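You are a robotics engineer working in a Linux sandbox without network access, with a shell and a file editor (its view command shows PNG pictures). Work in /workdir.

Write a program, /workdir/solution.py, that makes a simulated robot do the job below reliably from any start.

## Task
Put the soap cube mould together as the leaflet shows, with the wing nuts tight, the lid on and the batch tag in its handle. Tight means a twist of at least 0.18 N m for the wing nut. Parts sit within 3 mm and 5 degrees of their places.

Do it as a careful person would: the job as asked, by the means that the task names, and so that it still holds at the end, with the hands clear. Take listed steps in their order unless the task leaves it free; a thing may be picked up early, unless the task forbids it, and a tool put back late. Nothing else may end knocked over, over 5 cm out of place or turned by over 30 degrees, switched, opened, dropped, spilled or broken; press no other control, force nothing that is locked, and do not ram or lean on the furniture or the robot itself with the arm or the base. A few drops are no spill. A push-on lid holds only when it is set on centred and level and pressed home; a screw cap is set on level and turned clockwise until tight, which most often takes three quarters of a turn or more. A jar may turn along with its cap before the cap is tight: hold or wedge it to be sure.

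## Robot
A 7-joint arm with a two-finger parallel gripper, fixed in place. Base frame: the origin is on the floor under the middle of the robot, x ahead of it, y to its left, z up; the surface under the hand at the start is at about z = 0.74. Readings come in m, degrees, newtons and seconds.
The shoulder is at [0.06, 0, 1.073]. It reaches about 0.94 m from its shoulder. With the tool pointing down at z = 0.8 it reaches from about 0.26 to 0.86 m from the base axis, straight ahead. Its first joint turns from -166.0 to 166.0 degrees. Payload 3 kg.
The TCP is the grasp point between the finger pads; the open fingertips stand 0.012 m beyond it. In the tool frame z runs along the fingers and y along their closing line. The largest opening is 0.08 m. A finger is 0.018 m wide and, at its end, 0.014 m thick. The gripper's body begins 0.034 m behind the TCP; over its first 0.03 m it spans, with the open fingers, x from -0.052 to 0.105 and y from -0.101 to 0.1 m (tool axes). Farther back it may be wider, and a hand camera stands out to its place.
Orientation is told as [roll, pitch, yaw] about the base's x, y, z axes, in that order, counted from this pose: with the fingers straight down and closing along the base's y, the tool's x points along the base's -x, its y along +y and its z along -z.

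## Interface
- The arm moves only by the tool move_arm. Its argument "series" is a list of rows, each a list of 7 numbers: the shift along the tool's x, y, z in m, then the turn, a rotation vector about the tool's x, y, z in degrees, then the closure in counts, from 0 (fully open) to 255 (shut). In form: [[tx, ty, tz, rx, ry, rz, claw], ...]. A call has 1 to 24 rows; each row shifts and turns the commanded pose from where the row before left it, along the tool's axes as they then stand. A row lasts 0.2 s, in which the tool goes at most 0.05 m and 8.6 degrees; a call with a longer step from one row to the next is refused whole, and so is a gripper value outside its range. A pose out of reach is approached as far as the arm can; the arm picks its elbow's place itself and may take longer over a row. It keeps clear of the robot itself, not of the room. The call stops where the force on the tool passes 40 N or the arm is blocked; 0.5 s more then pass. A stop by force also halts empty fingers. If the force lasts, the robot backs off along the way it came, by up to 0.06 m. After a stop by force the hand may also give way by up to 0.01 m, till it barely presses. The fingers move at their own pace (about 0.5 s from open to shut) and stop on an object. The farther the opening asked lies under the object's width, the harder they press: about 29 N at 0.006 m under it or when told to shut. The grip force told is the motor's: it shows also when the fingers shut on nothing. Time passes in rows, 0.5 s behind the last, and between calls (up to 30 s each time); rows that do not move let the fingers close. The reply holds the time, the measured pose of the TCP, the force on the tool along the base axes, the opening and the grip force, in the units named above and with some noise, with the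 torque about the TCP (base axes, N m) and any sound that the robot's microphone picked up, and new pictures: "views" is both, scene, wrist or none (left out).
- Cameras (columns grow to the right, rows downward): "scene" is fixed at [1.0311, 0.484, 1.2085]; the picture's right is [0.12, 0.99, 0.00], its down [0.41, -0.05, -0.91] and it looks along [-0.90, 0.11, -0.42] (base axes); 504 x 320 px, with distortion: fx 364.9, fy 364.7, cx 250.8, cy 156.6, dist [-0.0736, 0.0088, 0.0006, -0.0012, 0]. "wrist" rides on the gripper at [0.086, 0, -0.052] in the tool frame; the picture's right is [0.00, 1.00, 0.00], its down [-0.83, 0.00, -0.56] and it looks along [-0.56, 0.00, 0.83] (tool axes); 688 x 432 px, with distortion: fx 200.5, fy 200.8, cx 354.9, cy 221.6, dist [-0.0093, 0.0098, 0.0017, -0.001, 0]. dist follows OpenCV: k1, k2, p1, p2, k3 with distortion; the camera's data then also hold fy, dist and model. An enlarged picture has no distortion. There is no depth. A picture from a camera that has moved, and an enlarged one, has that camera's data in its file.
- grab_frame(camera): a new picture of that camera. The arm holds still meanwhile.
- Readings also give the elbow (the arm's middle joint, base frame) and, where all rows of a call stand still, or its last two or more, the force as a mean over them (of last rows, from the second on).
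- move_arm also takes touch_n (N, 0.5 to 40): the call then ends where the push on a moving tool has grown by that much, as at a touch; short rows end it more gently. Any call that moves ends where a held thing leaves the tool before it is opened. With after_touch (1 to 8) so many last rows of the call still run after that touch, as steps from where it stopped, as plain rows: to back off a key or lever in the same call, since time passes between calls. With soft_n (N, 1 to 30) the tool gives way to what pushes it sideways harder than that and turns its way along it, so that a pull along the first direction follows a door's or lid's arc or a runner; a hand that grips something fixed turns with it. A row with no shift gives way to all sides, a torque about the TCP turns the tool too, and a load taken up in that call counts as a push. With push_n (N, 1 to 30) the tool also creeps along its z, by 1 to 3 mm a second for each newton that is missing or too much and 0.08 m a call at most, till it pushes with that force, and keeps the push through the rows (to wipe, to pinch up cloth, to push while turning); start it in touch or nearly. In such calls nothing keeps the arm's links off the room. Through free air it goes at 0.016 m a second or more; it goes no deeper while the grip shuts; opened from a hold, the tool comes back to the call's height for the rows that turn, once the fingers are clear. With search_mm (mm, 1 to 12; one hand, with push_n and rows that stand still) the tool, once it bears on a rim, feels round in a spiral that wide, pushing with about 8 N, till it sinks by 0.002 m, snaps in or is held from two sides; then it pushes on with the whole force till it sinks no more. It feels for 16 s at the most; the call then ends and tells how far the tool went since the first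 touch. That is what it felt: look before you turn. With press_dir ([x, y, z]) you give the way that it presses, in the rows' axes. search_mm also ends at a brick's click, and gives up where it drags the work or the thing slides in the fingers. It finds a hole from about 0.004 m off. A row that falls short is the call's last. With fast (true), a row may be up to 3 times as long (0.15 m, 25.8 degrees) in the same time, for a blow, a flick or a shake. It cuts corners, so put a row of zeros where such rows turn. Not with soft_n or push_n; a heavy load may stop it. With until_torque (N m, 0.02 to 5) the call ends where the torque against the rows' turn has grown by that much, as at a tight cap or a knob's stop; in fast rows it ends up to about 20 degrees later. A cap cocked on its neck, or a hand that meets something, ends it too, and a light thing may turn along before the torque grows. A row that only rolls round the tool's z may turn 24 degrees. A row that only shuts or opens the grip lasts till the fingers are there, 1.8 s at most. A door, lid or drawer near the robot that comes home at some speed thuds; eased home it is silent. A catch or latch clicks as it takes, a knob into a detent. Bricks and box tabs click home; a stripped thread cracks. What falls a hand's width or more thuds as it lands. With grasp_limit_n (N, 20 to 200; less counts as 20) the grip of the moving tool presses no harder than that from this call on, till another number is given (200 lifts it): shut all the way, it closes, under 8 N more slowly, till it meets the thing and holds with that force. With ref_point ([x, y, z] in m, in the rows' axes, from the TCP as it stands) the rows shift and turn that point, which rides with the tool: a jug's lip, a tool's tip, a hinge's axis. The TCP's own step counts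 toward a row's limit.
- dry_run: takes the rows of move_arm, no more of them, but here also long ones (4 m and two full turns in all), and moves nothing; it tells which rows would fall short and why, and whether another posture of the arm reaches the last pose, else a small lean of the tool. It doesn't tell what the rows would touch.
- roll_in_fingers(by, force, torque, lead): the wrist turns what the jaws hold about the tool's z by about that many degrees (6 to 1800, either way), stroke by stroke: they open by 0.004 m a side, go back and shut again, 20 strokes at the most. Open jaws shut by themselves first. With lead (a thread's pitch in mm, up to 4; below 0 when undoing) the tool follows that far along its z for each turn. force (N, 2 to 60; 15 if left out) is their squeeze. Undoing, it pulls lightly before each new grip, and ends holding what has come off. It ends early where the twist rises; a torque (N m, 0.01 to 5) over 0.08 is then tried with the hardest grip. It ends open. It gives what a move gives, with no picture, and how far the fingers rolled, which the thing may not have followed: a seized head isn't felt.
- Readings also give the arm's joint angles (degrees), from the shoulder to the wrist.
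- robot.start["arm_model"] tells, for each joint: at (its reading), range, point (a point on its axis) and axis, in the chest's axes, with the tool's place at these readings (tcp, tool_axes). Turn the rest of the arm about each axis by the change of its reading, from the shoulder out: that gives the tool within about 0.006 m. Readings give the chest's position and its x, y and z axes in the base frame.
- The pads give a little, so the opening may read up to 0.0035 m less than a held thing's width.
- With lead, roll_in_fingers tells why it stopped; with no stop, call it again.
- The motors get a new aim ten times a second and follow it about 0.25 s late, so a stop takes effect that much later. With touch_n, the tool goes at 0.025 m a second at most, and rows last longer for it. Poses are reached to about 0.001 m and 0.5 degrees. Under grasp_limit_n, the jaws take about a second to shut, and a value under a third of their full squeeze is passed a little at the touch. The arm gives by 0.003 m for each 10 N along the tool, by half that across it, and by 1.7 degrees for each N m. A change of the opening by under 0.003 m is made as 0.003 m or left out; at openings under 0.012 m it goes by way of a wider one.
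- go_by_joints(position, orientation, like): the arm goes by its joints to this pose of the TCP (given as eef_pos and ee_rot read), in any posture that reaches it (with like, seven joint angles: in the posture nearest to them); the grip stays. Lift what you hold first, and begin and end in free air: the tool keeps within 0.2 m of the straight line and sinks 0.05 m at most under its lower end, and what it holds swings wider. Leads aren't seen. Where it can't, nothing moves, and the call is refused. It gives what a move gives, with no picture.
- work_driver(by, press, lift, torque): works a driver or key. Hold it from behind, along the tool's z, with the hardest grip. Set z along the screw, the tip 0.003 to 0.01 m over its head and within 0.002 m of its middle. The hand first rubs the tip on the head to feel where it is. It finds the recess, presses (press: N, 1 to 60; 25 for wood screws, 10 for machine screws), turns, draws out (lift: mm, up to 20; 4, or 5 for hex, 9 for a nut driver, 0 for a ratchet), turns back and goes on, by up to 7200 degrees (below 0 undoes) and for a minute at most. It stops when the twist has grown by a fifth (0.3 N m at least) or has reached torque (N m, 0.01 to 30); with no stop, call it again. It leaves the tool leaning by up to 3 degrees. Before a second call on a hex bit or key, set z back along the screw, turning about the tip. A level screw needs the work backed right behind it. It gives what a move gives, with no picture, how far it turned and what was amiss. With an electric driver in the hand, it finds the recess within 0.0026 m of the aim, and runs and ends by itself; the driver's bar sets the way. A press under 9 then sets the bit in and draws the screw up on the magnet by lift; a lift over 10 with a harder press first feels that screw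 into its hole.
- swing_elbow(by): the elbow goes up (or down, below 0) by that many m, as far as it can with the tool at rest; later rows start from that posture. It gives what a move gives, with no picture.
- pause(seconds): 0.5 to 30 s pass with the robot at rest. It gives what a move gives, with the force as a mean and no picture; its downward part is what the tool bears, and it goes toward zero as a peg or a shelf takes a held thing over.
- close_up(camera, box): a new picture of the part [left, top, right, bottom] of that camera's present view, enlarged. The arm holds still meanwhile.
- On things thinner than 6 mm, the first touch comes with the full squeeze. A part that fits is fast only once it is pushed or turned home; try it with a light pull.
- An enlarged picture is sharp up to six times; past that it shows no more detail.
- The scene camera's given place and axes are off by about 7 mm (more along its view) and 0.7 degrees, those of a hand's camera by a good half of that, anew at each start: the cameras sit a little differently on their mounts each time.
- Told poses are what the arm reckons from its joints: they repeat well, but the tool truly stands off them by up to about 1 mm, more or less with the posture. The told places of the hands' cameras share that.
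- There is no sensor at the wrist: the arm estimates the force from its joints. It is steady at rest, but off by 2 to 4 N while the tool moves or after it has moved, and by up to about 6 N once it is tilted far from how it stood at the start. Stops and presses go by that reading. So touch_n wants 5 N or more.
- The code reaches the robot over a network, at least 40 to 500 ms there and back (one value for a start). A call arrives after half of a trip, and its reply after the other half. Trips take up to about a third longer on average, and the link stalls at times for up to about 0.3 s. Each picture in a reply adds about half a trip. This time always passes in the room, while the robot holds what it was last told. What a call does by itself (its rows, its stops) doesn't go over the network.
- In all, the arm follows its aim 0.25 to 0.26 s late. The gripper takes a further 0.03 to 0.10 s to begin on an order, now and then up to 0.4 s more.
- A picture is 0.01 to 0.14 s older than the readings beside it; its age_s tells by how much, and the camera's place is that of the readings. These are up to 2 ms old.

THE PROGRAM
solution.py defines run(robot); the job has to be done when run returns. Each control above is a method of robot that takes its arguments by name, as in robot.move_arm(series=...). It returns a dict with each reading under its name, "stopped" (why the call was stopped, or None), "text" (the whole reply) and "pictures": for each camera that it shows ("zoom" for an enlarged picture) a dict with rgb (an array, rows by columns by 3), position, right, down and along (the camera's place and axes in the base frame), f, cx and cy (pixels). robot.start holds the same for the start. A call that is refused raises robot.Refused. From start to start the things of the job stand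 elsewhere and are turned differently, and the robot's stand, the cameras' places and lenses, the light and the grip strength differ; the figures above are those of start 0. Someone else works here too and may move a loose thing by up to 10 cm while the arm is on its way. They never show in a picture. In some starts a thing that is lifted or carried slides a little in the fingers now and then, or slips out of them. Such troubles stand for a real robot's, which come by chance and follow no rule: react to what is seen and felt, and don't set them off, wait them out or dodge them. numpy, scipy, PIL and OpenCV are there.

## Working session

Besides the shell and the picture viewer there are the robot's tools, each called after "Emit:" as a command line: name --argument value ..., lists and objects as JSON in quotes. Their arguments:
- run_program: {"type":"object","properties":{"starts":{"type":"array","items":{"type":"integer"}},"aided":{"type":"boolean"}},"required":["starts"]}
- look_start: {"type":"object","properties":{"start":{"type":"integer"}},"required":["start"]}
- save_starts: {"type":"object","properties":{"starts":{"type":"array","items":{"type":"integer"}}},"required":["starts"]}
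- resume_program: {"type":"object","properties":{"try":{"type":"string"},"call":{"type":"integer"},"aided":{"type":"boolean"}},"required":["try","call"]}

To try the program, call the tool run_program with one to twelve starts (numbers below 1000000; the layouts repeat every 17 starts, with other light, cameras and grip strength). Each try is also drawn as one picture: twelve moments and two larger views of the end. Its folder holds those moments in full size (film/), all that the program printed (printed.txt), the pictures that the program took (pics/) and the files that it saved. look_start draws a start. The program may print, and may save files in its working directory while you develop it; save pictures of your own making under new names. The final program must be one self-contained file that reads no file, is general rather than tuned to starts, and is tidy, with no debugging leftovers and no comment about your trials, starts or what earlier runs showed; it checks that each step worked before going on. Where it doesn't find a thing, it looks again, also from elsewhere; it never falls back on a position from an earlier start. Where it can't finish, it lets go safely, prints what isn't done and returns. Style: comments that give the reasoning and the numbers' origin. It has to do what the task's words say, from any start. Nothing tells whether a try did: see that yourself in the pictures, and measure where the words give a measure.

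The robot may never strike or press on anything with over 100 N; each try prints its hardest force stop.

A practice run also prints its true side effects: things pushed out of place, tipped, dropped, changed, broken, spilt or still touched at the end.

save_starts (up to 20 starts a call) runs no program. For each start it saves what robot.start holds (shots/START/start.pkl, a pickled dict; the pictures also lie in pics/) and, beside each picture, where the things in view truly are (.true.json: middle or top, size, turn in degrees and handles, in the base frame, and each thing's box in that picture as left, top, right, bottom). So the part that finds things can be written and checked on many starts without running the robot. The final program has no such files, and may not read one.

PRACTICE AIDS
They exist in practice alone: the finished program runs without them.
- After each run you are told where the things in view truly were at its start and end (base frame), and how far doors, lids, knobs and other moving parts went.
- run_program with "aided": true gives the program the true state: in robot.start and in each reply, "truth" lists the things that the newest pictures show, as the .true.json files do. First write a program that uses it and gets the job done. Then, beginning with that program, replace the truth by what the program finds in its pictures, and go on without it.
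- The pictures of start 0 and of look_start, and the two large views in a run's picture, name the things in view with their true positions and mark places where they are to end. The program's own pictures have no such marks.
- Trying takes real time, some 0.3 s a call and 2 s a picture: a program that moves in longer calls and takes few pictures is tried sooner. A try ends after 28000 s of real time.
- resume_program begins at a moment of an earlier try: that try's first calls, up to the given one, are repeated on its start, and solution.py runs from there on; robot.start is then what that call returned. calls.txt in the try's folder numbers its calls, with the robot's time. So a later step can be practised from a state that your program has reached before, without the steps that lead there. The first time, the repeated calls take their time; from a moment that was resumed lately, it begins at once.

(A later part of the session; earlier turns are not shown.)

```bash
cd /workdir && cat src/g_bench.py && cat src/z_run.py && cat dev/t68.py && cat dev/x_topple.py dev/cfg.py
```

```text
# ------------------------------------------------------------------------------ keeping track of things

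KIT = {LONG_WALL: 2, LID: 1, BAR: 2, TAG: 1, SHORT_DIVIDER: 4, SHORT_WALL: 2, LONG_DIVIDER: 2, NUT: 4}
DROPPED_IN = [shape for shape in KIT if shape is not NUT]
# The kit is laid out along the base, mostly in front of it. The search takes in the table's whole length.
FIELD_MIDDLE, FIELD = shift(y=-0.05), (0.66, 0.32)


def levels_of(shape):
    """Where a part may stand, over the mat. A bar lies on its rests or on the other bar; anything may be off the mat."""
    return (REST_HEIGHT, REST_HEIGHT + BAR_HEIGHT * MM, 0, -MAT_THICKNESS) if shape is BAR else (0, -MAT_THICKNESS)


class Bench:
    """What is known of the things on the table, and the looks that keep that up to date."""

    def __init__(self, arm):
        self.arm, self.base, self.mat = arm, None, None
        self.white = np.full(3, 160.0)  # a usual white, until the liner has been seen
        self.loose = []  # parts on the table, in the robot's frame
        self.built = []  # parts in the mould, in the base's frame
        self.fixtures = []  # the table, the mat, and the racks and rests on it
        self.snags = []  # where the fingers have met something
        self.table, self.ground, self.rounds = None, None, 0

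    def mould(self, base=None):
        base = self.base if base is None else base
        return [Part(BASE, base), *(Part(part.shape, base @ part.place) for part in self.built)]

    def outline(self):
        return apply(self.base, BASE.corners())

    def around(self, part=None):
        return [other for other in self.loose if other is not part] + self.mould()

    def obstacles(self):
        return self.fixtures + self.snags + self.around()

    def note_snag(self, tool, opening):
        """Keeps later plans from putting a finger where one has met something."""
        self.snags.append(Part(SNAG, tool @ shift(y=opening / 2 + 0.007)))

    def look_down(self, point, yaw, away=0.36):
        """A wide view from straight above a point, or none if the arm can't get there."""
        arm = self.arm
        try:
            arm.travel(arm.viewpoint(point, yaw, away, lean=20, slant=0))
        except Trouble:
            return []
        corners = [(i * 0.7 * away, j * 1.1 * away, 0) for i in (-1, 1) for j in (-1, 1)]
        return [arm.look(apply(standing(point, yaw), corners))]

    def find_base(self):
        """The scene camera says roughly where the base is; failing that, the hand camera looks where that one aims."""
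        arm = self.arm
        level = TABLE + MAT_THICKNESS + BASE_HEIGHT * MM
        in_reach, scene = shift(*arm.shoulder[:2], level), View(arm.lenses['scene'], arm.room_camera)
        aim = arm.bearing(scene.ground(scene.centre, level))
        overviews = (view for bearing in (aim - 10, aim - 35, aim)
                     for view in self.look_down(apply(in_reach @ turn('z', bearing), (0.6, 0, 0)), bearing, 0.42))
        for overview in itertools.chain([scene], overviews):
            # That camera aims at the base or a little to its left; farther left are the shelves.
            guesses = (guess for guess in LevelMap([overview], in_reach, (0.9, 0.9)).guesses(BASE, self.white, 0.2)
                       if -70 < wrap(arm.bearing(guess[:3, 3]) - aim) < 20)
            for guess in itertools.islice(guesses, 2):
                views = self.look_down(guess[:3, 3], arm.bearing(guess[:3, 3])) or [overview]
                for place in itertools.islice(LevelMap(views, guess, (0.25, 0.25)).guesses(BASE, self.white, 0.2), 1):
                    fit = fit_part(Part(BASE, place), views, (0.01, 0.01, 0.01, 1, 1, 2), (0.008, 0.008, 0.012, 0, 0, 2))
                    dbg('base', guess[:3, 3] * 1e3, yaw_of(guess), fit.place[:3, 3] * 1e3, yaw_of(fit.place), fit.support)
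                    if fit.support > 0.6:
                        # Both ways round are alike; its y is taken to point away from the robot.
                        across = arm.bearing(place[:3, 3]) - 90
                        self.base = standing(fit.place[:3, 3], across + wrap(yaw_of(fit.place) - across, 180))
                        return
        raise Trouble('the base was not found')

    def calibrate(self):
        """Six views of the base, turned and leaning against each other, show how the hand camera sits."""
        arm, views = self.arm, []
        for yaw, lean, slant in ((0, 0, 20), (0, 20, 0), (90, -20, 42), (90, 0, 20), (180, 20, 0), (180, 0, 20)):
            with contextlib.suppress(Trouble):
                arm.travel(arm.viewpoint(self.base[:3, 3], yaw_of(self.base) + yaw, 0.26, lean, slant))
                views.append(arm.look(self.outline()))
        base, arm.mount = calibrate(views, self.base, arm.mount)
        self.base = upright(base)
        self.mat = raised(self.base, -BASE_HEIGHT * MM)
        arm.surroundings = [Part(SURROUNDINGS, self.mat)]
        liner = apply(self.base, np.outer(np.linspace(-0.08, 0.08, 21), (1, 0, 0)))
        self.white = np.median([view.sample(view.project(liner)[None]) for view in views], axis=(0, 1, 2))
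        view = arm.look_from_room(apply(self.base, 1.3 * BASE.corners()))
        spread = (0.01, 0.01, 0.01, 0.7, 0.7, 0.7)
        fit = fit_part(Part(BASE, self.base), [view], spread, (0.025, 0.025, 0.02, 0, 0, 0))
        fit = fit_part(Part(BASE, fit.place), [view], spread, (0.004, 0.004, 0.004, 0, 0, 1.5))
        dbg('room camera', mmdeg(to_step(inv(self.base) @ fit.place)), fit.support, self.white)
        if fit.support > 0.4:
            arm.room_camera = self.base @ inv(fit.place) @ arm.room_camera

    def find_mould(self):
        """Finds the mould again, which someone may have pushed. It is known by its long walls, if it has any."""
        views = next(filter(None, (self.look_down(self.base[:3, 3], yaw_of(self.base) + yaw, 0.4) for yaw in (90, 45, 135))), [])
        marks = [part for part in self.built if part.shape is LONG_WALL] or [Part(BASE, np.eye(4))]
        chart = LevelMap(views, raised(self.base, TOP_FACES[marks[0].shape][0] * MM), (0.32, 0.28))
        guesses = [place @ way @ inv(mark.place) for place in itertools.islice(chart.guesses(marks[0].shape, self.white), 3)
                   for way in BOTH_WAYS for mark in marks]
        fits = [Fit(views, [Freedom(self.mould(base), (0.005, 0.005, 0.001, 0.15, 0.15, 2), (0.008, 0.008, 0, 0, 0, 2))])
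                for base in [self.base, *guesses] if abs(wrap(yaw_of(base) - yaw_of(self.base))) < 90]
        best = max(fits, key=lambda fit: fit.support)
        dbg('  mould again', mmdeg(to_step(inv(self.base) @ best.place)), [round(fit.support, 2) for fit in fits])
        if best.support < 0.4:
            raise Trouble('the mould was not found again')
        self.base = standing((*best.place[:2, 3], self.base[2, 3]), yaw_of(best.place))

    def look_round(self):
        """A row of views along the table. Every other round is taken from between and beyond the last one's places."""
        self.rounds += 1
        xs, y = ((-0.36, -0.18, 0, 0.18, 0.36), -0.07) if self.rounds % 2 else ((-0.42, -0.27, -0.09, 0.09, 0.27, 0.45), -0.11)
        return [view for x in xs for view in self.look_down(apply(self.mat, (x, y, 0)), yaw_of(self.mat) + 90)]

    def missing(self, shape):
        return KIT[shape] - sum(part.shape is shape for part in self.built + self.loose)

    def inset(self, point):
        """How far a point lies within the table's edges and before the leaflet, which stands 70 mm behind the base."""
        x, y, _ = apply(inv(self.mat), point)
        return min(0.62 - abs(x), 0.16 - y, apply(inv(self.table.place), point)[1])

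    def on_table(self, point):
        return self.inset(point) > 0

    def find_standing(self, shape, views):
        for level in levels_of(shape):
            yield from find_parts(shape, views, raised(self.mat @ FIELD_MIDDLE, level), FIELD, self.white, self.around())

    def first_survey(self):
        """Finds the parts as they were laid out, and with them their racks and rests."""
        views = self.look_round()
        mat, self.table = find_mat_and_table(views, self.mat @ FIELD_MIDDLE, FIELD, self.white)
        self.fixtures = [mat, self.table]
        for shape in DROPPED_IN:
            for part in itertools.islice(self.find_standing(shape, views), KIT[shape]):
                self.loose.append(part)
                foot = raised(part.place, self.mat[2, 3] - part.place[2, 3])
                if shape in RACKS:
                    self.fixtures.append(Part(RACKS[shape], foot))
                elif shape is BAR:
                    self.fixtures += [Part(BAR_REST, foot @ shift(x)) for x in (-0.04, 0.04)]
        dbg('survey', len(views), 'views, missing', [shape.name for shape in KIT if self.missing(shape)])
        if any(map(self.missing, DROPPED_IN)):
            self.survey()

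    def survey(self, with_nuts=False):
        """Checks the known parts and searches for the others. Nuts are only looked for once they are wanted."""
        views = []
        for _ in range(2):
            views += self.look_round()
            self.follow_mat(views)
            self.loose = [part for part in self.loose if part.shape is not NUT and (
                part.fallen or fit_standing(part, nearest_views(views, part.place, 2), self.around(part)).support > 0.5)]
            for shape in filter(self.missing, DROPPED_IN):
                self.search(shape, views)
            if with_nuts:
                self.search_nuts(views)
            dbg('survey', len(views), 'views, missing', [shape.name for shape in KIT if self.missing(shape)])
            if not any(map(self.missing, KIT if with_nuts else DROPPED_IN)):
                return

    def search(self, shape, views):
        """Looks closely wherever a missing part may be: where one seems to stand, where there is most of its
        colour, and at the mould, on whose walls a wall's colour doesn't show."""
        stands = [part.middle() for part in itertools.islice(self.find_standing(shape, views), self.missing(shape))]
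        coloured = (apply(place, shape.middle[:3, 3]) for place in Silhouettes(shape, views, self.white, self.around()).places())
        seen, doubtful = [], []
        for spot in [*stands, *itertools.islice(coloured, 12), self.base[:3, 3]]:
            if self.missing(shape) and self.on_table(spot) and all(np.linalg.norm((spot - other)[:2]) > 0.06 for other in seen):
                seen.append(spot)
                part, support = self.measure(shape, spot)
                # A true fit finds 0.7 of the edges or more, unless other things cover much; a false one finds up to 0.6.
                if support > 0.68:
                    self.loose.append(part)
                elif support > 0.55:
                    doubtful.append((support, part))
        if doubtful and self.missing(shape):
            self.loose.append(max(doubtful, key=lambda entry: entry[0])[1])

    def measure(self, shape, spot):
        """The part near a spot, however it lies, and the support that views from three sides give it."""
        arm, views = self.arm, []
        arm.jaws(arm.WIDEST)
        for side, lean, slant in ((-60, 0, 28), (0, 15, 5), (60, 0, 28)):
            with contextlib.suppress(Trouble):
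                arm.travel(arm.viewpoint(spot, arm.bearing(spot) + side, 0.3, lean, slant))
                views.append(arm.look(spot + 0.15 * np.r_[np.eye(3)[:2], -np.eye(3)[:2]]))
        if len(views) < 2:
            return None, 0
        self.follow_mat(views)
        # Seen edge on, a plate that stands shows little colour. The leaflet shows much of every part's.
        stands = (part.place for part in self.find_standing(shape, views) if np.linalg.norm(part.middle() - spot) < 0.1)
        lies = (box for box in Silhouettes(shape, views, self.white, self.around()).places() if self.on_table(Part(shape, box).middle()))
        boxes = [*itertools.islice(stands, 1), *itertools.islice(lies, 4)]
        if not boxes:
            return None, 0
        fit = fit_fallen(shape, boxes, views, self.white, self.around())
        place = self.tell_top(fit.place) if shape is LONG_WALL and fit.place[2, 1] > 0.7 and fit.support > 0.6 else fit.place
        sunk = min(0, Part(shape, place).gap_to(self.fixtures[:2]))
        part, support = Part(shape, raised(place, -sunk), fallen=True), fit.support
        # Where it stands on its foot, or a plate in its rack, a fit that knows this is the finer one.
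        level = self.mat[2, 3] + min(levels_of(shape), key=lambda level: abs(self.mat[2, 3] + level - part.place[2, 3]))
        racked = any(rack.shape is RACKS.get(shape) and distance(rack.place, part.place) < 0.012 for rack in self.fixtures)
        if tilt_of(part.place) < 5 and abs(level - part.place[2, 3]) < 0.004 and (racked or shape not in RACKS):
            fit = fit_standing(Part(shape, standing((*part.place[:2, 3], level), yaw_of(part.place))), views, self.around())
            if fit.support > support - 0.07:
                part, support = Part(shape, upright(fit.place)), max(fit.support, support)
        dbg('  measured', shape.name, 'near', spot * 1e3, 'at', part.middle() * 1e3, 'tilt', tilt_of(part.place), 'yaw', yaw_of(part.place), 'fallen', part.fallen, support)
        return part, support

    def tell_top(self, place):
        """A long wall that lies on its grooves shows only from the side which edge has their wider mouths."""
        arm, wall = self.arm, Part(LONG_WALL, place)
        outward = arm.bearing(wall.middle())
        arm.travel(arm.viewpoint(wall.middle(), outward + wrap(yaw_of(place) + 90 - outward, 180), 0.27, slant=45))
        seen = fit_fallen(LONG_WALL, [place], [arm.look(apply(place, LONG_WALL.corners() * (0.6, 1, 1)))], self.white, self.around()).place
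        dbg('  top', seen[:3, 2] @ place[:3, 2], seen[2, 1])
        return place if seen[:3, 2] @ place[:3, 2] > 0 else place @ LONG_WALL.middle @ turn('y', 180) @ inv(LONG_WALL.middle)

    def follow_mat(self, views):
        """The mat can slide with all that is on it, which its racks show."""
        racks = [part for part in self.fixtures if part.shape in RACKS.values()]
        if racks:
            slide = Freedom(racks, (0.004, 0.004, 0, 0, 0, 0.7), (0.01, 0.01, 0, 0, 0, 1.5))
            if Fit(views, [slide], self.around()).support > 0.4:
                dbg('  mat', mmdeg(slide.step))
                self.mat = slide.motion @ self.mat
                for part in self.fixtures + self.loose:
                    part.place = part.place if part is self.table else slide.motion @ part.place

    def grounds(self):
        """The heights of all that a part may lie on: table, mat, rests, racks, base, dividers, walls and bars."""
        on_base = BASE_HEIGHT + np.array([LINER, LINER + DIVIDER_HEIGHT, WALL_HEIGHT, WALL_HEIGHT + BAR_HEIGHT])
        return self.mat[2, 3] + np.r_[-MAT_THICKNESS, 0, REST_HEIGHT, RACK_HEIGHT, on_base * MM]

    def search_nuts(self, views):
        self.ground = Ground(views, self.mat @ FIELD_MIDDLE, FIELD, self.white, self.around())
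        spots = list(filter(self.on_table, self.ground.spots))[:7]
        dbg('spots', *[apply(inv(self.base), spot)[:2].round(3) * 1e3 for spot in spots])
        spots = (spot for spot in spots if not any(part.stands_over(spot, 0.008) for part in self.loose))
        for nut in itertools.islice(filter(None, map(self.measure_nut, spots)), self.missing(NUT)):
            self.loose.append(nut)

    def measure_nut(self, spot, levels=None):
        """The nut at this spot, from two views 40 degrees apart; None if there is none."""
        arm, views = self.arm, []
        for side in (-45, 45):
            arm.travel(arm.viewpoint(spot, arm.bearing(spot) + side, 0.28, slant=28))
            views.append(arm.look(spot + 0.035 * np.r_[np.eye(3), -np.eye(3)]))
        if levels is None:
            levels = self.mat[2, 3] - np.array([1, 0.5, 0]) * MAT_THICKNESS
        fit = fit_nut(views, spot, levels, self.around())
        dbg('  nut', fit.place[:3, 3] * 1e3, 'tilt', tilt_of(fit.place), 'xtilt', np.degrees(np.arcsin(fit.place[2, 0])), 'yaw', yaw_of(fit.place), 'low', apply(fit.place, NUT_HULL)[:, 2].min() * 1e3, fit.support)
        return Part(NUT, fit.place) if fit.support > 0.6 else None

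    def look_at_mould(self, part):
        """Both cameras on the mould and one more part; each sees well across the other's line of sight."""
        points = np.concatenate([self.outline(), part.corners()])
        return [self.arm.look(points), self.arm.look_from_room(points)]

    def fit_mould(self, views, freedom, least):
        """Fits the mould and one more part together, so that the cameras' errors cancel between them."""
        mould = self.mould()
        freedoms = [Freedom(mould, (0.003, 0.003, 0.001, 0.15, 0.15, 1), (0.004, 0.004, 0, 0, 0, 1))]
        freedoms += [Freedom(mould + freedom.parts, (0.001, 0.001, 0.001, 0.15, 0.15, 0.15), view=view) for view in views[1:]]
        # Built parts have some 0.6 mm of play.
        freedoms += [Freedom([part], (0.3 * MM, 0.3 * MM, 0, 0, 0, 0.12)) for part in mould[1:]]
        fit = Fit(views, [*freedoms, freedom])
        dbg('  mould', mmdeg(freedoms[0].step), fit.support_of(mould), '| part', mmdeg(freedom.step), fit.support_of(freedom.parts), fit.found(freedom.parts)[1])
        if fit.support_of(mould) < least:
            raise Trouble('the mould is not where it was')
        return fit

    def see(self, views, guesses, least=0.35):
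        """The base and one more part as the hand camera sees them, and that part's support.

        The first guess at the part is the usual one; another is only believed where it explains clearly more edges.
        What is found of the mould is kept, except for its height and level, which are calibrated.
        """
        best, merit, support = None, 0, 0
        for count, guess in enumerate(guesses):
            if count > 1 and support > 0.65:
                break
            fit = self.fit_mould(views, guess, least)
            if best is None or fit.merit_of(guess.parts) > 1.1 * merit + 1.3:
                best, merit, support = fit, fit.merit_of(guess.parts), fit.support_of(guess.parts)
        base = best.place
        for part, seen in zip(self.built, best.parts[1:]):
            part.place = inv(base) @ best.place_of(seen)
        self.base = standing((*base[:2, 3], self.base[2, 3]), yaw_of(base))
        return base, best.place_of(best.parts[-1]), support

    def bring(self, shape, in_hand, place):
        """Brings a held part to this place in the base's frame, wherever the mould is by now, and sees both."""
        arm = self.arm
        arm.travel(arm.within_reach(self.base @ place @ inv(in_hand)))
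        # In its place the mould shows 0.8 of its edges or more, until the lid is on; shifted along itself, up to 0.7.
        with contextlib.suppress(Trouble):
            return self.see_in_hand(shape, in_hand, least=0.4 if shape in (LID, TAG) else 0.75)
        self.find_mould()
        arm.travel(arm.within_reach(self.base @ place @ inv(in_hand)))
        return self.see_in_hand(shape, in_hand)

    def see_in_hand(self, shape, in_hand, least=0.35):
        """The base as the hand camera sees it, and the held part's pose in the tool's frame; it may have slid."""
        views = self.look_at_mould(Part(shape, self.arm.tool @ in_hand))
        tool = views[0].tool
        gripped = Freedom([Part(shape, tool @ in_hand)], (0.7 * MM, 0.7 * MM, 0.7 * MM, 0.5, 0.4, 0.5), pivot=tool)
        slid = [Freedom([Part(shape, tool @ turn('y', swivel) @ in_hand)], (0.006, 0.7 * MM, 0.006, 0.5, 5, 0.5),
                        (0.01, 0, 0.01, 0, 8, 0), tool) for swivel in (0, 14, -14, 28, -28)]
        base, place, support = self.see(views, [gripped, *slid], least)
        if support < 0.45:
            raise Trouble(f'the {shape.name} is not seen in the hand')
        return base, inv(tool) @ place

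    def see_in_seat(self, seat):
        """The part in a seat, in the base's frame; None if the seat is empty. It may be home, or hang in its guides."""
        target = self.base @ self.target(seat)
        seated = Freedom([Part(seat.shape, target)], (MM, MM, MM, 0.7, 0.7, 0.5))
        swivel = np.degrees(0.012 / seat.shape.size[0])
        hanging = [Freedom([Part(seat.shape, raised(target, height))], (MM, MM, 0.006, 0.7, swivel, 0.5), (0, 0, 0.006, 0, swivel, 0))
                   for height in np.arange(0.004, seat.entry, 0.012)]
        base, place, support = self.see(self.look_at_mould(seated.parts[0]), [seated, *hanging])
        dbg('  in seat', mmdeg(to_step(inv(base @ seat.place) @ place)), support)
        # The edges of other parts give an empty seat a support of up to 0.45, and of up to 0.6 over it.
        home = seat.height_of(inv(base) @ place) < 0.003
        return Part(seat.shape, inv(base) @ place) if support > (0.55 if home else 0.66) else None

    def target(self, seat):
        """The seat on the base, with each of its ends carried along by the guide that is nearest to it."""
        guides = [part for part in self.built if part.shape is seat.guide]
        if not guides:
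            return seat.place
        ends = apply(seat.place, seat.ends)
        for end in ends:
            guide = min(guides, key=lambda part: np.linalg.norm(part.seat[:3, 3] - end))
            end[:] = apply(guide.place @ inv(guide.seat), end)
        return standing((*ends.mean(axis=0)[:2], seat.place[2, 3]), heading(ends[1] - ends[0]))


# ------------------------------------------------------------------------------------------- the job

TRIES = 8  # at one seat, each after a new look at everything


def let_go(arm):
    """Puts what the hand holds back where it came from, and takes the hand up."""
    if arm.load is not None:
        taken_at, _ = arm.load
        if arm.opening > 0.5 * MM:
            with contextlib.suppress(Trouble):
                arm.travel(arm.overhead(taken_at), taken_at)
                if not arm.move(arm.within_reach(raised(taken_at, 0.025)), touch_n=15):
                    arm.move(raised(taken_at, -0.003), speed=0.02, touch_n=8)
        arm.release()
    if arm.aim[2, 3] < TABLE + 0.12:
        arm.move(arm.within_reach(arm.aim @ shift(z=-0.025)), speed=0.06)
    arm.rise()


def work(arm, bench, todo):
    builder, nut_fitter = Builder(arm, bench), NutFitter(arm, bench)
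    failures = 0
    while todo:
        seat = todo[0]
        dbg(save_state(arm, bench, todo))
        try:
            if failures:
                let_go(arm)
                bench.find_mould()
            (nut_fitter if seat.shape is NUT else builder).put_in(seat, again=failures > 0)
        except Trouble as trouble:
            failures += 1
            if failures >= TRIES:
                raise
            print(f'{trouble}; looking again')
        else:
            failures = 0
            arm.barred.clear()
            bench.snags.clear()
            todo.pop(0)


def run(robot):
    arm = Arm(robot)
    bench = Bench(arm)
    todo = [*WALLS_AND_DIVIDERS, *BARS, *NUTS, *LID_AND_TAG]
    try:
        arm.unhook()
        bench.find_base()
        bench.calibrate()
        bench.first_survey()
        work(arm, bench, todo)
    except Exception as trouble:  # whatever it is, the hand still has to let go safely
        dbg(_tb.format_exc()[-900:] if not isinstance(trouble, Trouble) else '')
        print(f'Stopped: {trouble}. Not done: {", ".join(seat.shape.name for seat in todo)}.')
    with contextlib.suppress(Trouble):
        let_go(arm)
# toppled long walls: is there a lay-out plan, and a grasp at the table's edge afterwards?
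exec(open('/workdir/dev/dv.py').read())
def dbg(*a): pass
seen=set()
for d in sorted(glob.glob('/workdir/runs/05[467]_*')):
    s=int(d.split('start')[1])%17
    if s in seen or s%2!=int(sys.argv[1]): continue
    seen.add(s); run=os.path.basename(d); S=pickle.load(open(d+'/states.pkl','rb')); arm,bench,L=restore2(run,min(S)); B=Builder(arm,bench); arm.surroundings=[Part(SURROUNDINGS,bench.mat)]
    print(s,end=' '); shape=LONG_WALL; L_,T_,H_=shape.size
    for face in (0,180):
        p=Part(shape,bench.table.place@standing((.086,.007,0),15)@shift(0,H_/2,T_/2)@turn('x',90)@turn('z',face),fallen=True)
        for seat in WALLS_AND_DIVIDERS[:2]:
            r=plan(arm,p,HOLDS[shape],bench.base@seat.place,seat.ways,seat.entry,bench.obstacles()); print('-' if not r else (round(r[0].along*1e3),r[0].pitch,r[0].end),end=' ')
    w=[p for p in bench.loose if p.shape is LONG_WALL]; bench.loose=[p for p in bench.loose if p.shape is not LONG_WALL]
    for x in (90,-90):
        p=Part(shape,bench.mat@shift(-.3,-.15,T_/2)@turn('x',x),fallen=True); print('lay',bool(B.plan_lay_out(p)),end=' ')
    print(flush=True)
def drop_tilted(arm,goal,f,roll):
    arm.rise(); a=arm.aim; b=arm.overhead(goal); p=a[:3,3]+f*(b[:3,3]-a[:3,3])
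    for r in (roll,-roll):
        t=arm.within_reach(pose(p-(0,0,.05),a[:3,:3])@turn('x',r))
        if arm.reaches(t): break
    arm.move(t,rest=1); arm.jaws(arm.opening+.025); arm.load=None; dbg('INJECTED TOPPLE',round(f,2),r); arm.rise(); arm.travel(arm.within_reach(tool_pose(arm.aim[:3,3],tool_yaw(a))))
def drop_rising(arm,h):
    a=arm.aim; n=max(1,int(round(h/.03))); path=[arm.within_reach(raised(a,.03*(k+1))) for k in range(min(n+1,6))]
    steps=[to_step(inv(p)@q) for p,q in zip([a,*path],path)]
    op=int(round(255*(1-(arm.opening+.012)/.08)))
    r=arm.call('move_arm',series=[[*map(float,s),arm.claw if i<n-1 else op] for i,s in enumerate(steps)])
    arm.claw=op; arm._read(r); arm.aim=arm.tool; arm.load=None; dbg('INJECTED DROP',n)
TRIES=4
class Done(Exception): pass
def run(robot):
    arm=Arm(robot); bench=Bench(arm); todo=[*WALLS_AND_DIVIDERS[:2]]
    rng=np.random.default_rng(int(abs(arm.tool[0,3])*1e4)+SEED)
    pending=list(todo)
    _bring=Bench.bring
    def bring(self,shape,in_hand,place):
        if todo[0] in pending:
            pending.remove(todo[0]); load=arm.load; goal=bench.base@place@inv(in_hand)
            if shape is TAG: drop_rising(arm,rng.uniform(.02,.12))
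            else: drop_tilted(arm,goal,rng.uniform(0,.45),rng.choice((-26,26)))
            arm.jaws(0); arm.load=load; raise Trouble('injected '+shape.name)
        r=_bring(self,shape,in_hand,place)
        if shape is TAG: print('TAG IN HAND',mmdeg(to_step(inv(in_hand)@r[1])).round(1)); raise Done
        return r
    Bench.bring=bring
    arm.unhook(); bench.find_base(); bench.calibrate(); bench.first_survey()
    while todo:
        try: work(arm,bench,todo)
        except Done: return
        except Trouble as e:
            print('GAVE UP',todo[0].shape.name,e); let_go(arm); s=todo.pop(0); KIT[s.shape]-=1
    let_go(arm)
SEED=7
KINDS=(None,LONG_DIVIDER,LONG_DIVIDER,SHORT_DIVIDER,BAR,NUT,LID,TAG)
```

```bash
cd /workdir && cat src/e_lying.py src/f_plan.py
```

```text
# ------------------------------------------------------------------------- parts that have fallen

# The base's two colours. The tag's face is a deeper yellow than its top edge.
BOARD, LINING = draw_plain('board', (290, 180, 16.5)), draw_plain('liner', (200, 120, LINER))
FACE_TONES = {**TONES, TAG: (0.13, -0.87, -0.04), BOARD: TONES[BASE], LINING: (0, 0, 0), NUT: STEEL}
HANDLE_MIDDLE, HANDLE_SIZE = np.array([(0, 0, 5), (92, 19, 26)]) * MM  # from the lid's middle


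class Silhouettes:
    """Scores the ways that a part may lie, by how much of its colour it covers and by the edges on its outline.

    The part is taken for a plain box. Of the lid only the handle has a colour.
    """

    def __init__(self, shape, views, white, known):
        self.shape = shape
        centre, size = (HANDLE_MIDDLE, HANDLE_SIZE) if shape is LID else (0, shape.size)
        points, normals = [], []  # patches of the box's faces; a normal's length is its patch's area
        for axis, side in itertools.product(range(3), (-1, 1)):
            counts = np.where(np.arange(3) == axis, 1, np.minimum(np.ceil(size / 0.012), 8))
            grid = np.array(list(itertools.product(*((np.arange(count) + 0.5) / count - 0.5 for count in counts))))
            grid[:, axis] = side / 2
            points.append(centre + grid * size)
            normals.append(np.tile(np.eye(3)[axis] * side * np.prod(size) / size[axis] / len(grid), (len(grid), 1)))
        drawing, every = (shape, 3) if shape is LID else (draw_plain('box', size / MM, 25), 1)
        self.points, self.normals, self.outline, self.reaches = (np.float32(each) for each in (
            np.concatenate(points), np.concatenate(normals), apply(inv(shape.middle), drawing.points)[::every], drawing.reaches[::every]))
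        self.charts = [self._charts(view, white, known) for view in views]

    def _charts(self, view, white, known):
        """What each pixel gives for being covered, and for lying on the outline."""
        per_mm = view.per_mm(view.ground(view.extent / 2, TABLE + 0.03))
        tone = np.subtract(FACE_TONES[self.shape], (0, 0, 0.3))  # most faces get less light than the top
        alike = np.minimum(2 * likeness(cv2.GaussianBlur(view.rgb, None, 0.7), tone, white, 0.09, 0.6), 1).astype(np.float32)
        # The colour says little where a known part has it too, or in a patch that is wider than any part.
        explained = np.zeros_like(alike)
        base = next(part for part in known if part.shape is BASE)
        for part in [Part(BOARD, raised(base.place, -BOARD.size[2])), Part(LINING, base.place), *known]:
            pixels = view.project(part.corners())
            if part is not base and np.abs(pixels).max() < 5 * view.extent[0]:
                same = np.linalg.norm(np.subtract(FACE_TONES[part.shape], tone)[:2]) < 0.1
                cv2.fillConvexPoly(explained, cv2.convexHull(np.rint(pixels).astype(np.int32)), int(same))
        explained = np.maximum(ndimage.maximum_filter(explained, int(4 * per_mm) + 1),
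                               ndimage.grey_opening(ndimage.median_filter(alike, 3), int(65 * per_mm)))
        shows = view.shows(np.stack(np.meshgrid(*map(np.arange, view.extent)), axis=-1))
        cover = (alike * (1 - 0.85 * explained) - 0.5 * (1 - alike)) * shows
        return view, cv2.GaussianBlur(cover, None, 2.5 * per_mm) * shows, view.edge_chart(per_mm, 1.5) * shows

    def scores(self, middles, rotations):
        """In square metres of well coloured face; an edge is worth a strip of 6 mm."""
        rotations, middles = np.float32(rotations.as_matrix()).transpose(0, 2, 1), np.float32(middles[:, None])
        points, outline, total = self.points @ rotations + middles, self.outline @ rotations + middles, 0

        def read(chart, pixels):
            column, row = np.clip(np.rint(pixels), 0, np.subtract(chart.shape[::-1], 1)).astype(int).transpose(2, 0, 1)
            return chart[row, column]

        for view, cover, edges in self.charts:
            areas = np.maximum(np.sum(self.normals @ rotations * unit(view.eye - middles), axis=-1), 0)
            pixels = view.project(outline)
            along = (view.project(outline + self.reaches @ rotations) - pixels) @ (1, 1j)
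            agreement = np.real(-np.conj(along ** 2) / np.abs(along ** 2 + 1e-9) * read(edges, pixels))
            total += np.sum(read(cover, view.project(points)) * areas, axis=1) + 0.04 * agreement @ np.linalg.norm(self.reaches, axis=1)
        # Its lowest point lies between the table and the top of the mould.
        lowest = outline[..., 2].min(axis=1)
        return total / len(self.charts) - 0.1 * np.abs(lowest - np.clip(lowest, TABLE, TABLE + 0.085))

    def places(self):
        """Places that differ by 8 mm or more, the best first.

        6000 are strewn over the coloured pixels. The better ones then try random steps, which shrink from 12 mm to 1 mm.
        """
        random, middles = np.random.default_rng(0), []
        for view, cover, _ in self.charts:
            weights = np.maximum(cover.ravel().astype(float) - 0.1, 1e-9)
            rows, columns = np.unravel_index(random.choice(cover.size, 6000 // len(self.charts), p=weights / weights.sum()), cover.shape)
            middles.extend(view.ground(np.c_[columns, rows], TABLE + random.uniform(0.005, 0.11, len(rows))))
        middles, count = np.array(middles), len(middles)
        rolls = random.normal(0, 15, count) if self.shape is LID else random.uniform(0, 180, count)
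        rotations = Rotation.from_euler('ZYX', np.c_[random.uniform(0, 180, count), random.normal(0, 20, count), rolls], degrees=True)
        scores = self.scores(middles, rotations)
        for generation, reach in enumerate(np.geomspace(0.012, 0.001, 40)):
            count = max(40, int(300 * 0.85 ** generation))
            tries = 1200 // count
            parents = np.repeat(np.argsort(-scores)[:count], tries)
            steps = random.normal(0, reach, (len(parents), 6)) * (random.random((len(parents), 6)) < 0.5)
            steps[::tries] = 0
            middles = middles[parents] + rotations[parents].apply(steps[:, :3] * (1.5, 1, 1))
            rotations = rotations[parents] * Rotation.from_rotvec(steps[:, 3:] / self.shape.radii)
            scores = self.scores(middles, rotations)
            fittest = scores.reshape(count, tries).argmax(axis=1) + np.arange(count) * tries
            middles, rotations, scores = middles[fittest], rotations[fittest], scores[fittest]
        found = []
        for index in np.argsort(-scores):
            place = pose(middles[index], rotations[index].as_matrix()) @ inv(self.shape.middle)
            corners = apply(place, self.shape.corners())
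            if all(np.linalg.norm(corners[:, None] - other, axis=2).min(axis=1).max() > 0.008 for other in found):
                found.append(corners)
                yield place


def ink_on(tag, views, white):
    """How much print shows where a tag at this place has its first line; its foot is blank."""
    line, ink = apply(tag, np.array([[(x, 0, z) for x in range(-32, 33)] for z in range(34, 48)]) * MM), 0
    for view in views:
        colours = view.sample(view.project(line))
        paper = ndimage.grey_closing(colours, (7, 7, 1))
        ink += np.sum(likeness(paper, FACE_TONES[TAG], white, 0.2, 1.0) * (1 - colours[..., 1] / (paper[..., 1] + 1)))
    return ink


def flips_of(shape, place, views, white):
    """The ways round that a part may have within one box. Grooves and slots tell them apart in a fit; the bar is
    alike on both sides."""
    flips = [place @ shape.middle @ flip @ inv(shape.middle) for flip in (np.eye(4), *(turn(axis, 180) for axis in 'zxy'))]
    if shape is TAG:
        return [max(flips, key=lambda flip: ink_on(flip, views, white))]
    return [max(flips, key=lambda flip: flip[2, 2])] if shape in (BAR, LID) else flips


def fit_fallen(shape, boxes, views, white, known):
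    """The best fit of a part that lies any way round in one of these boxes."""
    spread, fits = np.r_[np.full(3, 0.004), np.degrees(0.004 / shape.radii)], []
    for box in boxes:
        for place in flips_of(shape, box, views, white):
            for search in ((0.008, 0.003, 0.003, 0, 0, 0), None, None):
                fit = Fit(views, [Freedom([Part(shape, place)], spread, search, place @ shape.middle)], known)
                place = fit.place
            fits.append(fit)
    return max(fits, key=lambda fit: fit.merit_of(fit.parts))


# ------------------------------------------------------------------------------- seats and grasps

BOTH_WAYS = (np.eye(4), turn('z', 180))


class Seat:
    """Where a part belongs on the base (mm, degrees), the kind of part that guides it there, and the
    height at which it meets that guide. A part without grooves may go in either way round."""

    def __init__(self, shape, position, yaw, guide, entry, either_way=False):
        self.shape, self.guide, self.entry = shape, guide, (entry - position[2]) * MM
        self.place = standing(np.array(position) * MM, yaw)
        # The studs have a ledge 12 mm under their tips. At `past` a part has passed all that can catch it.
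        self.ledge = self.entry - 0.012 if shape in (LONG_WALL, BAR) else np.inf
        self.past = self.entry - (0.017 if guide is BASE else 0.008)
        self.ways = BOTH_WAYS if either_way else BOTH_WAYS[:1]
        self.ends = np.outer((-0.5, 0.5), (shape.size[0], 0, 0))

    def height_of(self, place):
        """How far the higher end of a part at this place in the base's frame is over the seat."""
        return apply(inv(self.place) @ place, self.ends)[:, 2].max()


LID_LEVEL = LINER + DIVIDER_HEIGHT  # its ribs rest on the dividers
# The leaflet's steps. Of a pair the far one goes first. The short walls aim 0.3 mm inward, at the lead-in.
WALLS_AND_DIVIDERS = [
    *(Seat(LONG_WALL, (0, side * STUD_Y, 0), 90 - 90 * side, BASE, STUD_TOP) for side in (1, -1)),
    *(Seat(SHORT_WALL, (side * (END_GROOVE_X - 0.3), 0, 0), -90 * side, LONG_WALL, WALL_HEIGHT) for side in (1, -1)),
    *(Seat(LONG_DIVIDER, (0, y, LINER), 0, SHORT_WALL, WALL_HEIGHT, True) for y in CROSS_Y[::-1]),
    *(Seat(SHORT_DIVIDER, (x, 0, LINER), 90, LONG_WALL, WALL_HEIGHT, True) for x in CROSS_X)]
BARS = [Seat(BAR, (side * STUD_X, 0, WALL_HEIGHT), 90, BASE, STUD_TOP, True) for side in (1, -1)]
NUTS = [Seat(NUT, (i * STUD_X, j * STUD_Y, WALL_HEIGHT + BAR_HEIGHT), 0, BASE, STUD_TOP)
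        for i, j in ((1, 1), (-1, -1), (-1, 1), (1, -1))]
LID_AND_TAG = [Seat(LID, (0, 0, LID_LEVEL), 0, BASE, WALL_HEIGHT + BAR_HEIGHT, True),
               Seat(TAG, (0, 0, LID_LEVEL + LID_HEIGHT - SLOT_DEPTH), 0, LID, LID_LEVEL + LID_HEIGHT, True)]

# How a part is held (mm): the width between the pads, the TCP's height over the part's foot, how far off the middle
# the grasp may be, how much higher, and by how many degrees rolled over.
Hold = collections.namedtuple('Hold', 'width height along highers rolls', defaults=((0, 4), range(-18, 19, 2)))
# The pads lie 14 to 18 mm deep. A bar is thinner, so the fingers go past its foot where there is room.
HOLDS = {LONG_WALL: Hold(20, 45, 30), SHORT_WALL: Hold(11.7, 46, 45), LONG_DIVIDER: Hold(3, 42, 80),
         SHORT_DIVIDER: Hold(3, 42, 40), LID: Hold(19, 30, 30), TAG: Hold(2.2, 48, 20),
         BAR: Hold(35.8, 6.8, 60, (0, 3.5, 7, 8.2, 9.5, 11), (0,))}
RACK_LEAN = 12  # the slots are 5.7 mm wide and 12 mm deep


class Grasp:
    """The tool on a part: `along` it from its middle, the camera at one end or the other, pitched about
    the closing line. For more reach it may come rolled over; the part then lines up with the pads.
    For more room under the hand it may grip `higher` than is usual."""

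    def __init__(self, hold, along, end, pitch, roll, higher):
        self.along, self.end, self.pitch, self.roll = along * MM, end, pitch, roll
        self.width, self.height = hold.width * MM, (hold.height + higher) * MM
        self.opening = self.width + 11 * MM
        self.awkwardness = (along / 40) ** 2 + (pitch / 9) ** 2 + (roll / 3) ** 2 + higher
        self.flat = hold.width > hold.height

    @property
    def tool(self):
        """The tool in the frame of the part that it holds."""
        return shift(self.along, 0, self.height) @ turn('y', self.pitch) @ turn('z', self.end) @ DOWN

    def at(self, part):
        """The tool's pose for taking the part."""
        if self.flat:
            # Rolled over, the hand goes deeper, till its upper finger is down at the part too.
            return part.place @ turn('x', self.roll) @ shift(z=-self.width / 2 * np.sin(np.radians(abs(self.roll)))) @ self.tool
        # A plate in its rack leans with the tool, about the middle of the slot.
        lean = np.clip(self.roll, -RACK_LEAN, RACK_LEAN) if part.shape in RACKS and not part.fallen else 0
        leaning = part.place @ shift(z=4 * MM) @ turn('x', lean) @ shift(z=self.height - 4 * MM)
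        return leaning @ turn('x', self.roll - lean) @ shift(z=-self.height) @ self.tool


@functools.lru_cache
def grasps_for(hold):
    grid = itertools.product(np.linspace(-1, 1, 11) * hold.along, (0, 180), range(-28, 29, 4), hold.rolls, hold.highers)
    return [Grasp(hold, *choice) for choice in grid]


def hand_clear(tool, opening, parts, margin=1.5 * MM):
    """Whether the hand keeps off these parts; the wrist too, if the hand leans enough to bring that down."""
    hand = Part(draw_hand(round(opening / MM)), tool)
    near = (part for part in parts if distance(part.place, tool) < 0.16 + part.shape.radii[2])
    return (all(hand.gap_to([part]) > margin for part in near)
            and (not 28 < tilt_of(tool @ DOWN) < 70 or Part(WRIST, tool).gap_to(parts) > 0))


def grasps_on(arm, part, hold, around):
    """The grasps on a part that the arm reaches with the hand clear of the parts around, the plainest first."""
    # With the camera at one end the last joint may be near its stop, which leaves it no room to go on.
    cramped = {end: max(0, 30 - arm.wrist_room(part.place @ turn('z', end) @ DOWN)) for end in (0, 180)}
    for grasp in sorted(grasps_for(hold), key=lambda grasp: grasp.awkwardness + cramped[grasp.end] / 5):
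        tool = grasp.at(part)
        if arm.spare_reach(tool) > 0 and all(hand_clear(tool, *jaws) for jaws in ((grasp.opening, around), (grasp.width, around, MM))) and arm.reaches(tool):
            yield grasp


def plan(arm, part, hold, target, ways, entry, around):
    """The plainest grasp that also serves at the target, with the way round that the part goes there; or None."""
    # Of two ways round, the one with the smaller swing keeps the part's ends off the surroundings.
    ways = sorted(ways, key=lambda way: abs(wrap(yaw_of(target @ way) - yaw_of(part.place))))
    for grasp, way in ((grasp, way) for grasp in grasps_on(arm, part, hold, around) for way in ways):
        tool = target @ way @ grasp.tool
        if arm.reaches(tool) and arm.reaches(raised(tool, entry + 5 * MM)) and hand_clear(tool, grasp.opening, around, MM):
            return grasp, way
    return None


# All the quarter turns of a box, except those that only swap its sides.
QUARTER_TURNS = [pose(rotation=matrix) for matrix in Rotation.create_group('O').as_matrix().round() if matrix[:, 1].sum() > 0]


def boxes_of(part):
    """The part as a plain box that stands on one of its lower faces and fits between the jaws, the most level first.

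    Yields the quarter turn from the part's axes to the box's, the box, and how to hold it.
    """
    middle = part.place @ part.shape.middle
    for quarter in sorted(QUARTER_TURNS, key=lambda quarter: -(middle @ quarter)[2, 2]):
        length, width, height = np.abs(part.shape.size / MM @ quarter[:3, :3])
        if (middle @ quarter)[2, 2] < 0.5:
            return
        if part.shape is LID and np.array_equal(quarter, np.eye(4)):
            yield quarter, part, HOLDS[LID]
        elif width < 60:
            box = Part(draw_plain(part.shape.name, (length, width, height)), middle @ quarter @ shift(z=-height / 2 * MM), fallen=True)
            # The fingers are planned to end 2.3 mm over its foot, and feel their way on. Any higher over a plate's
            # edge, one may ride up on it and wedge. Rolled by 16 degrees, the other edge is at the pad's upper end.
            highers = (0,) if height < 5 else (0, 1.5, 3)
            yield quarter, box, Hold(width, max(height - 3, 14.6), max(length / 2 - 12, 0), highers, range(-16, 17, 2))


def levelled(box, grounds, obstacles):
    """The box laid level on the lowest of these grounds to which it can sink; None if it would have to climb."""
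    middle = box.middle()
    lying = (Part(box.shape, standing((*middle[:2], level), yaw_of(box.place)), fallen=True)
             for level in sorted(grounds, reverse=True) if level < middle[2] + 0.005)
    return [None, *itertools.takewhile(lambda box: box.gap_to(obstacles) > -0.7 * MM, lying)][-1]


def is_borne(box, obstacles):
    """Whether a level box has something under it at least 3 mm to each side of its middle."""
    foot = np.array(list(itertools.product(np.linspace(-0.5, 0.5, 45), np.linspace(-0.5, 0.5, 23), [0]))) * box.shape.size
    borne = foot[np.min([other.gaps(apply(raised(box.place, -1.5 * MM), foot)) for other in obstacles], axis=0) < 0]
    return all(np.any(borne @ turn('z', way)[:3, 0] > 3 * MM) for way in range(0, 360, 15))
```

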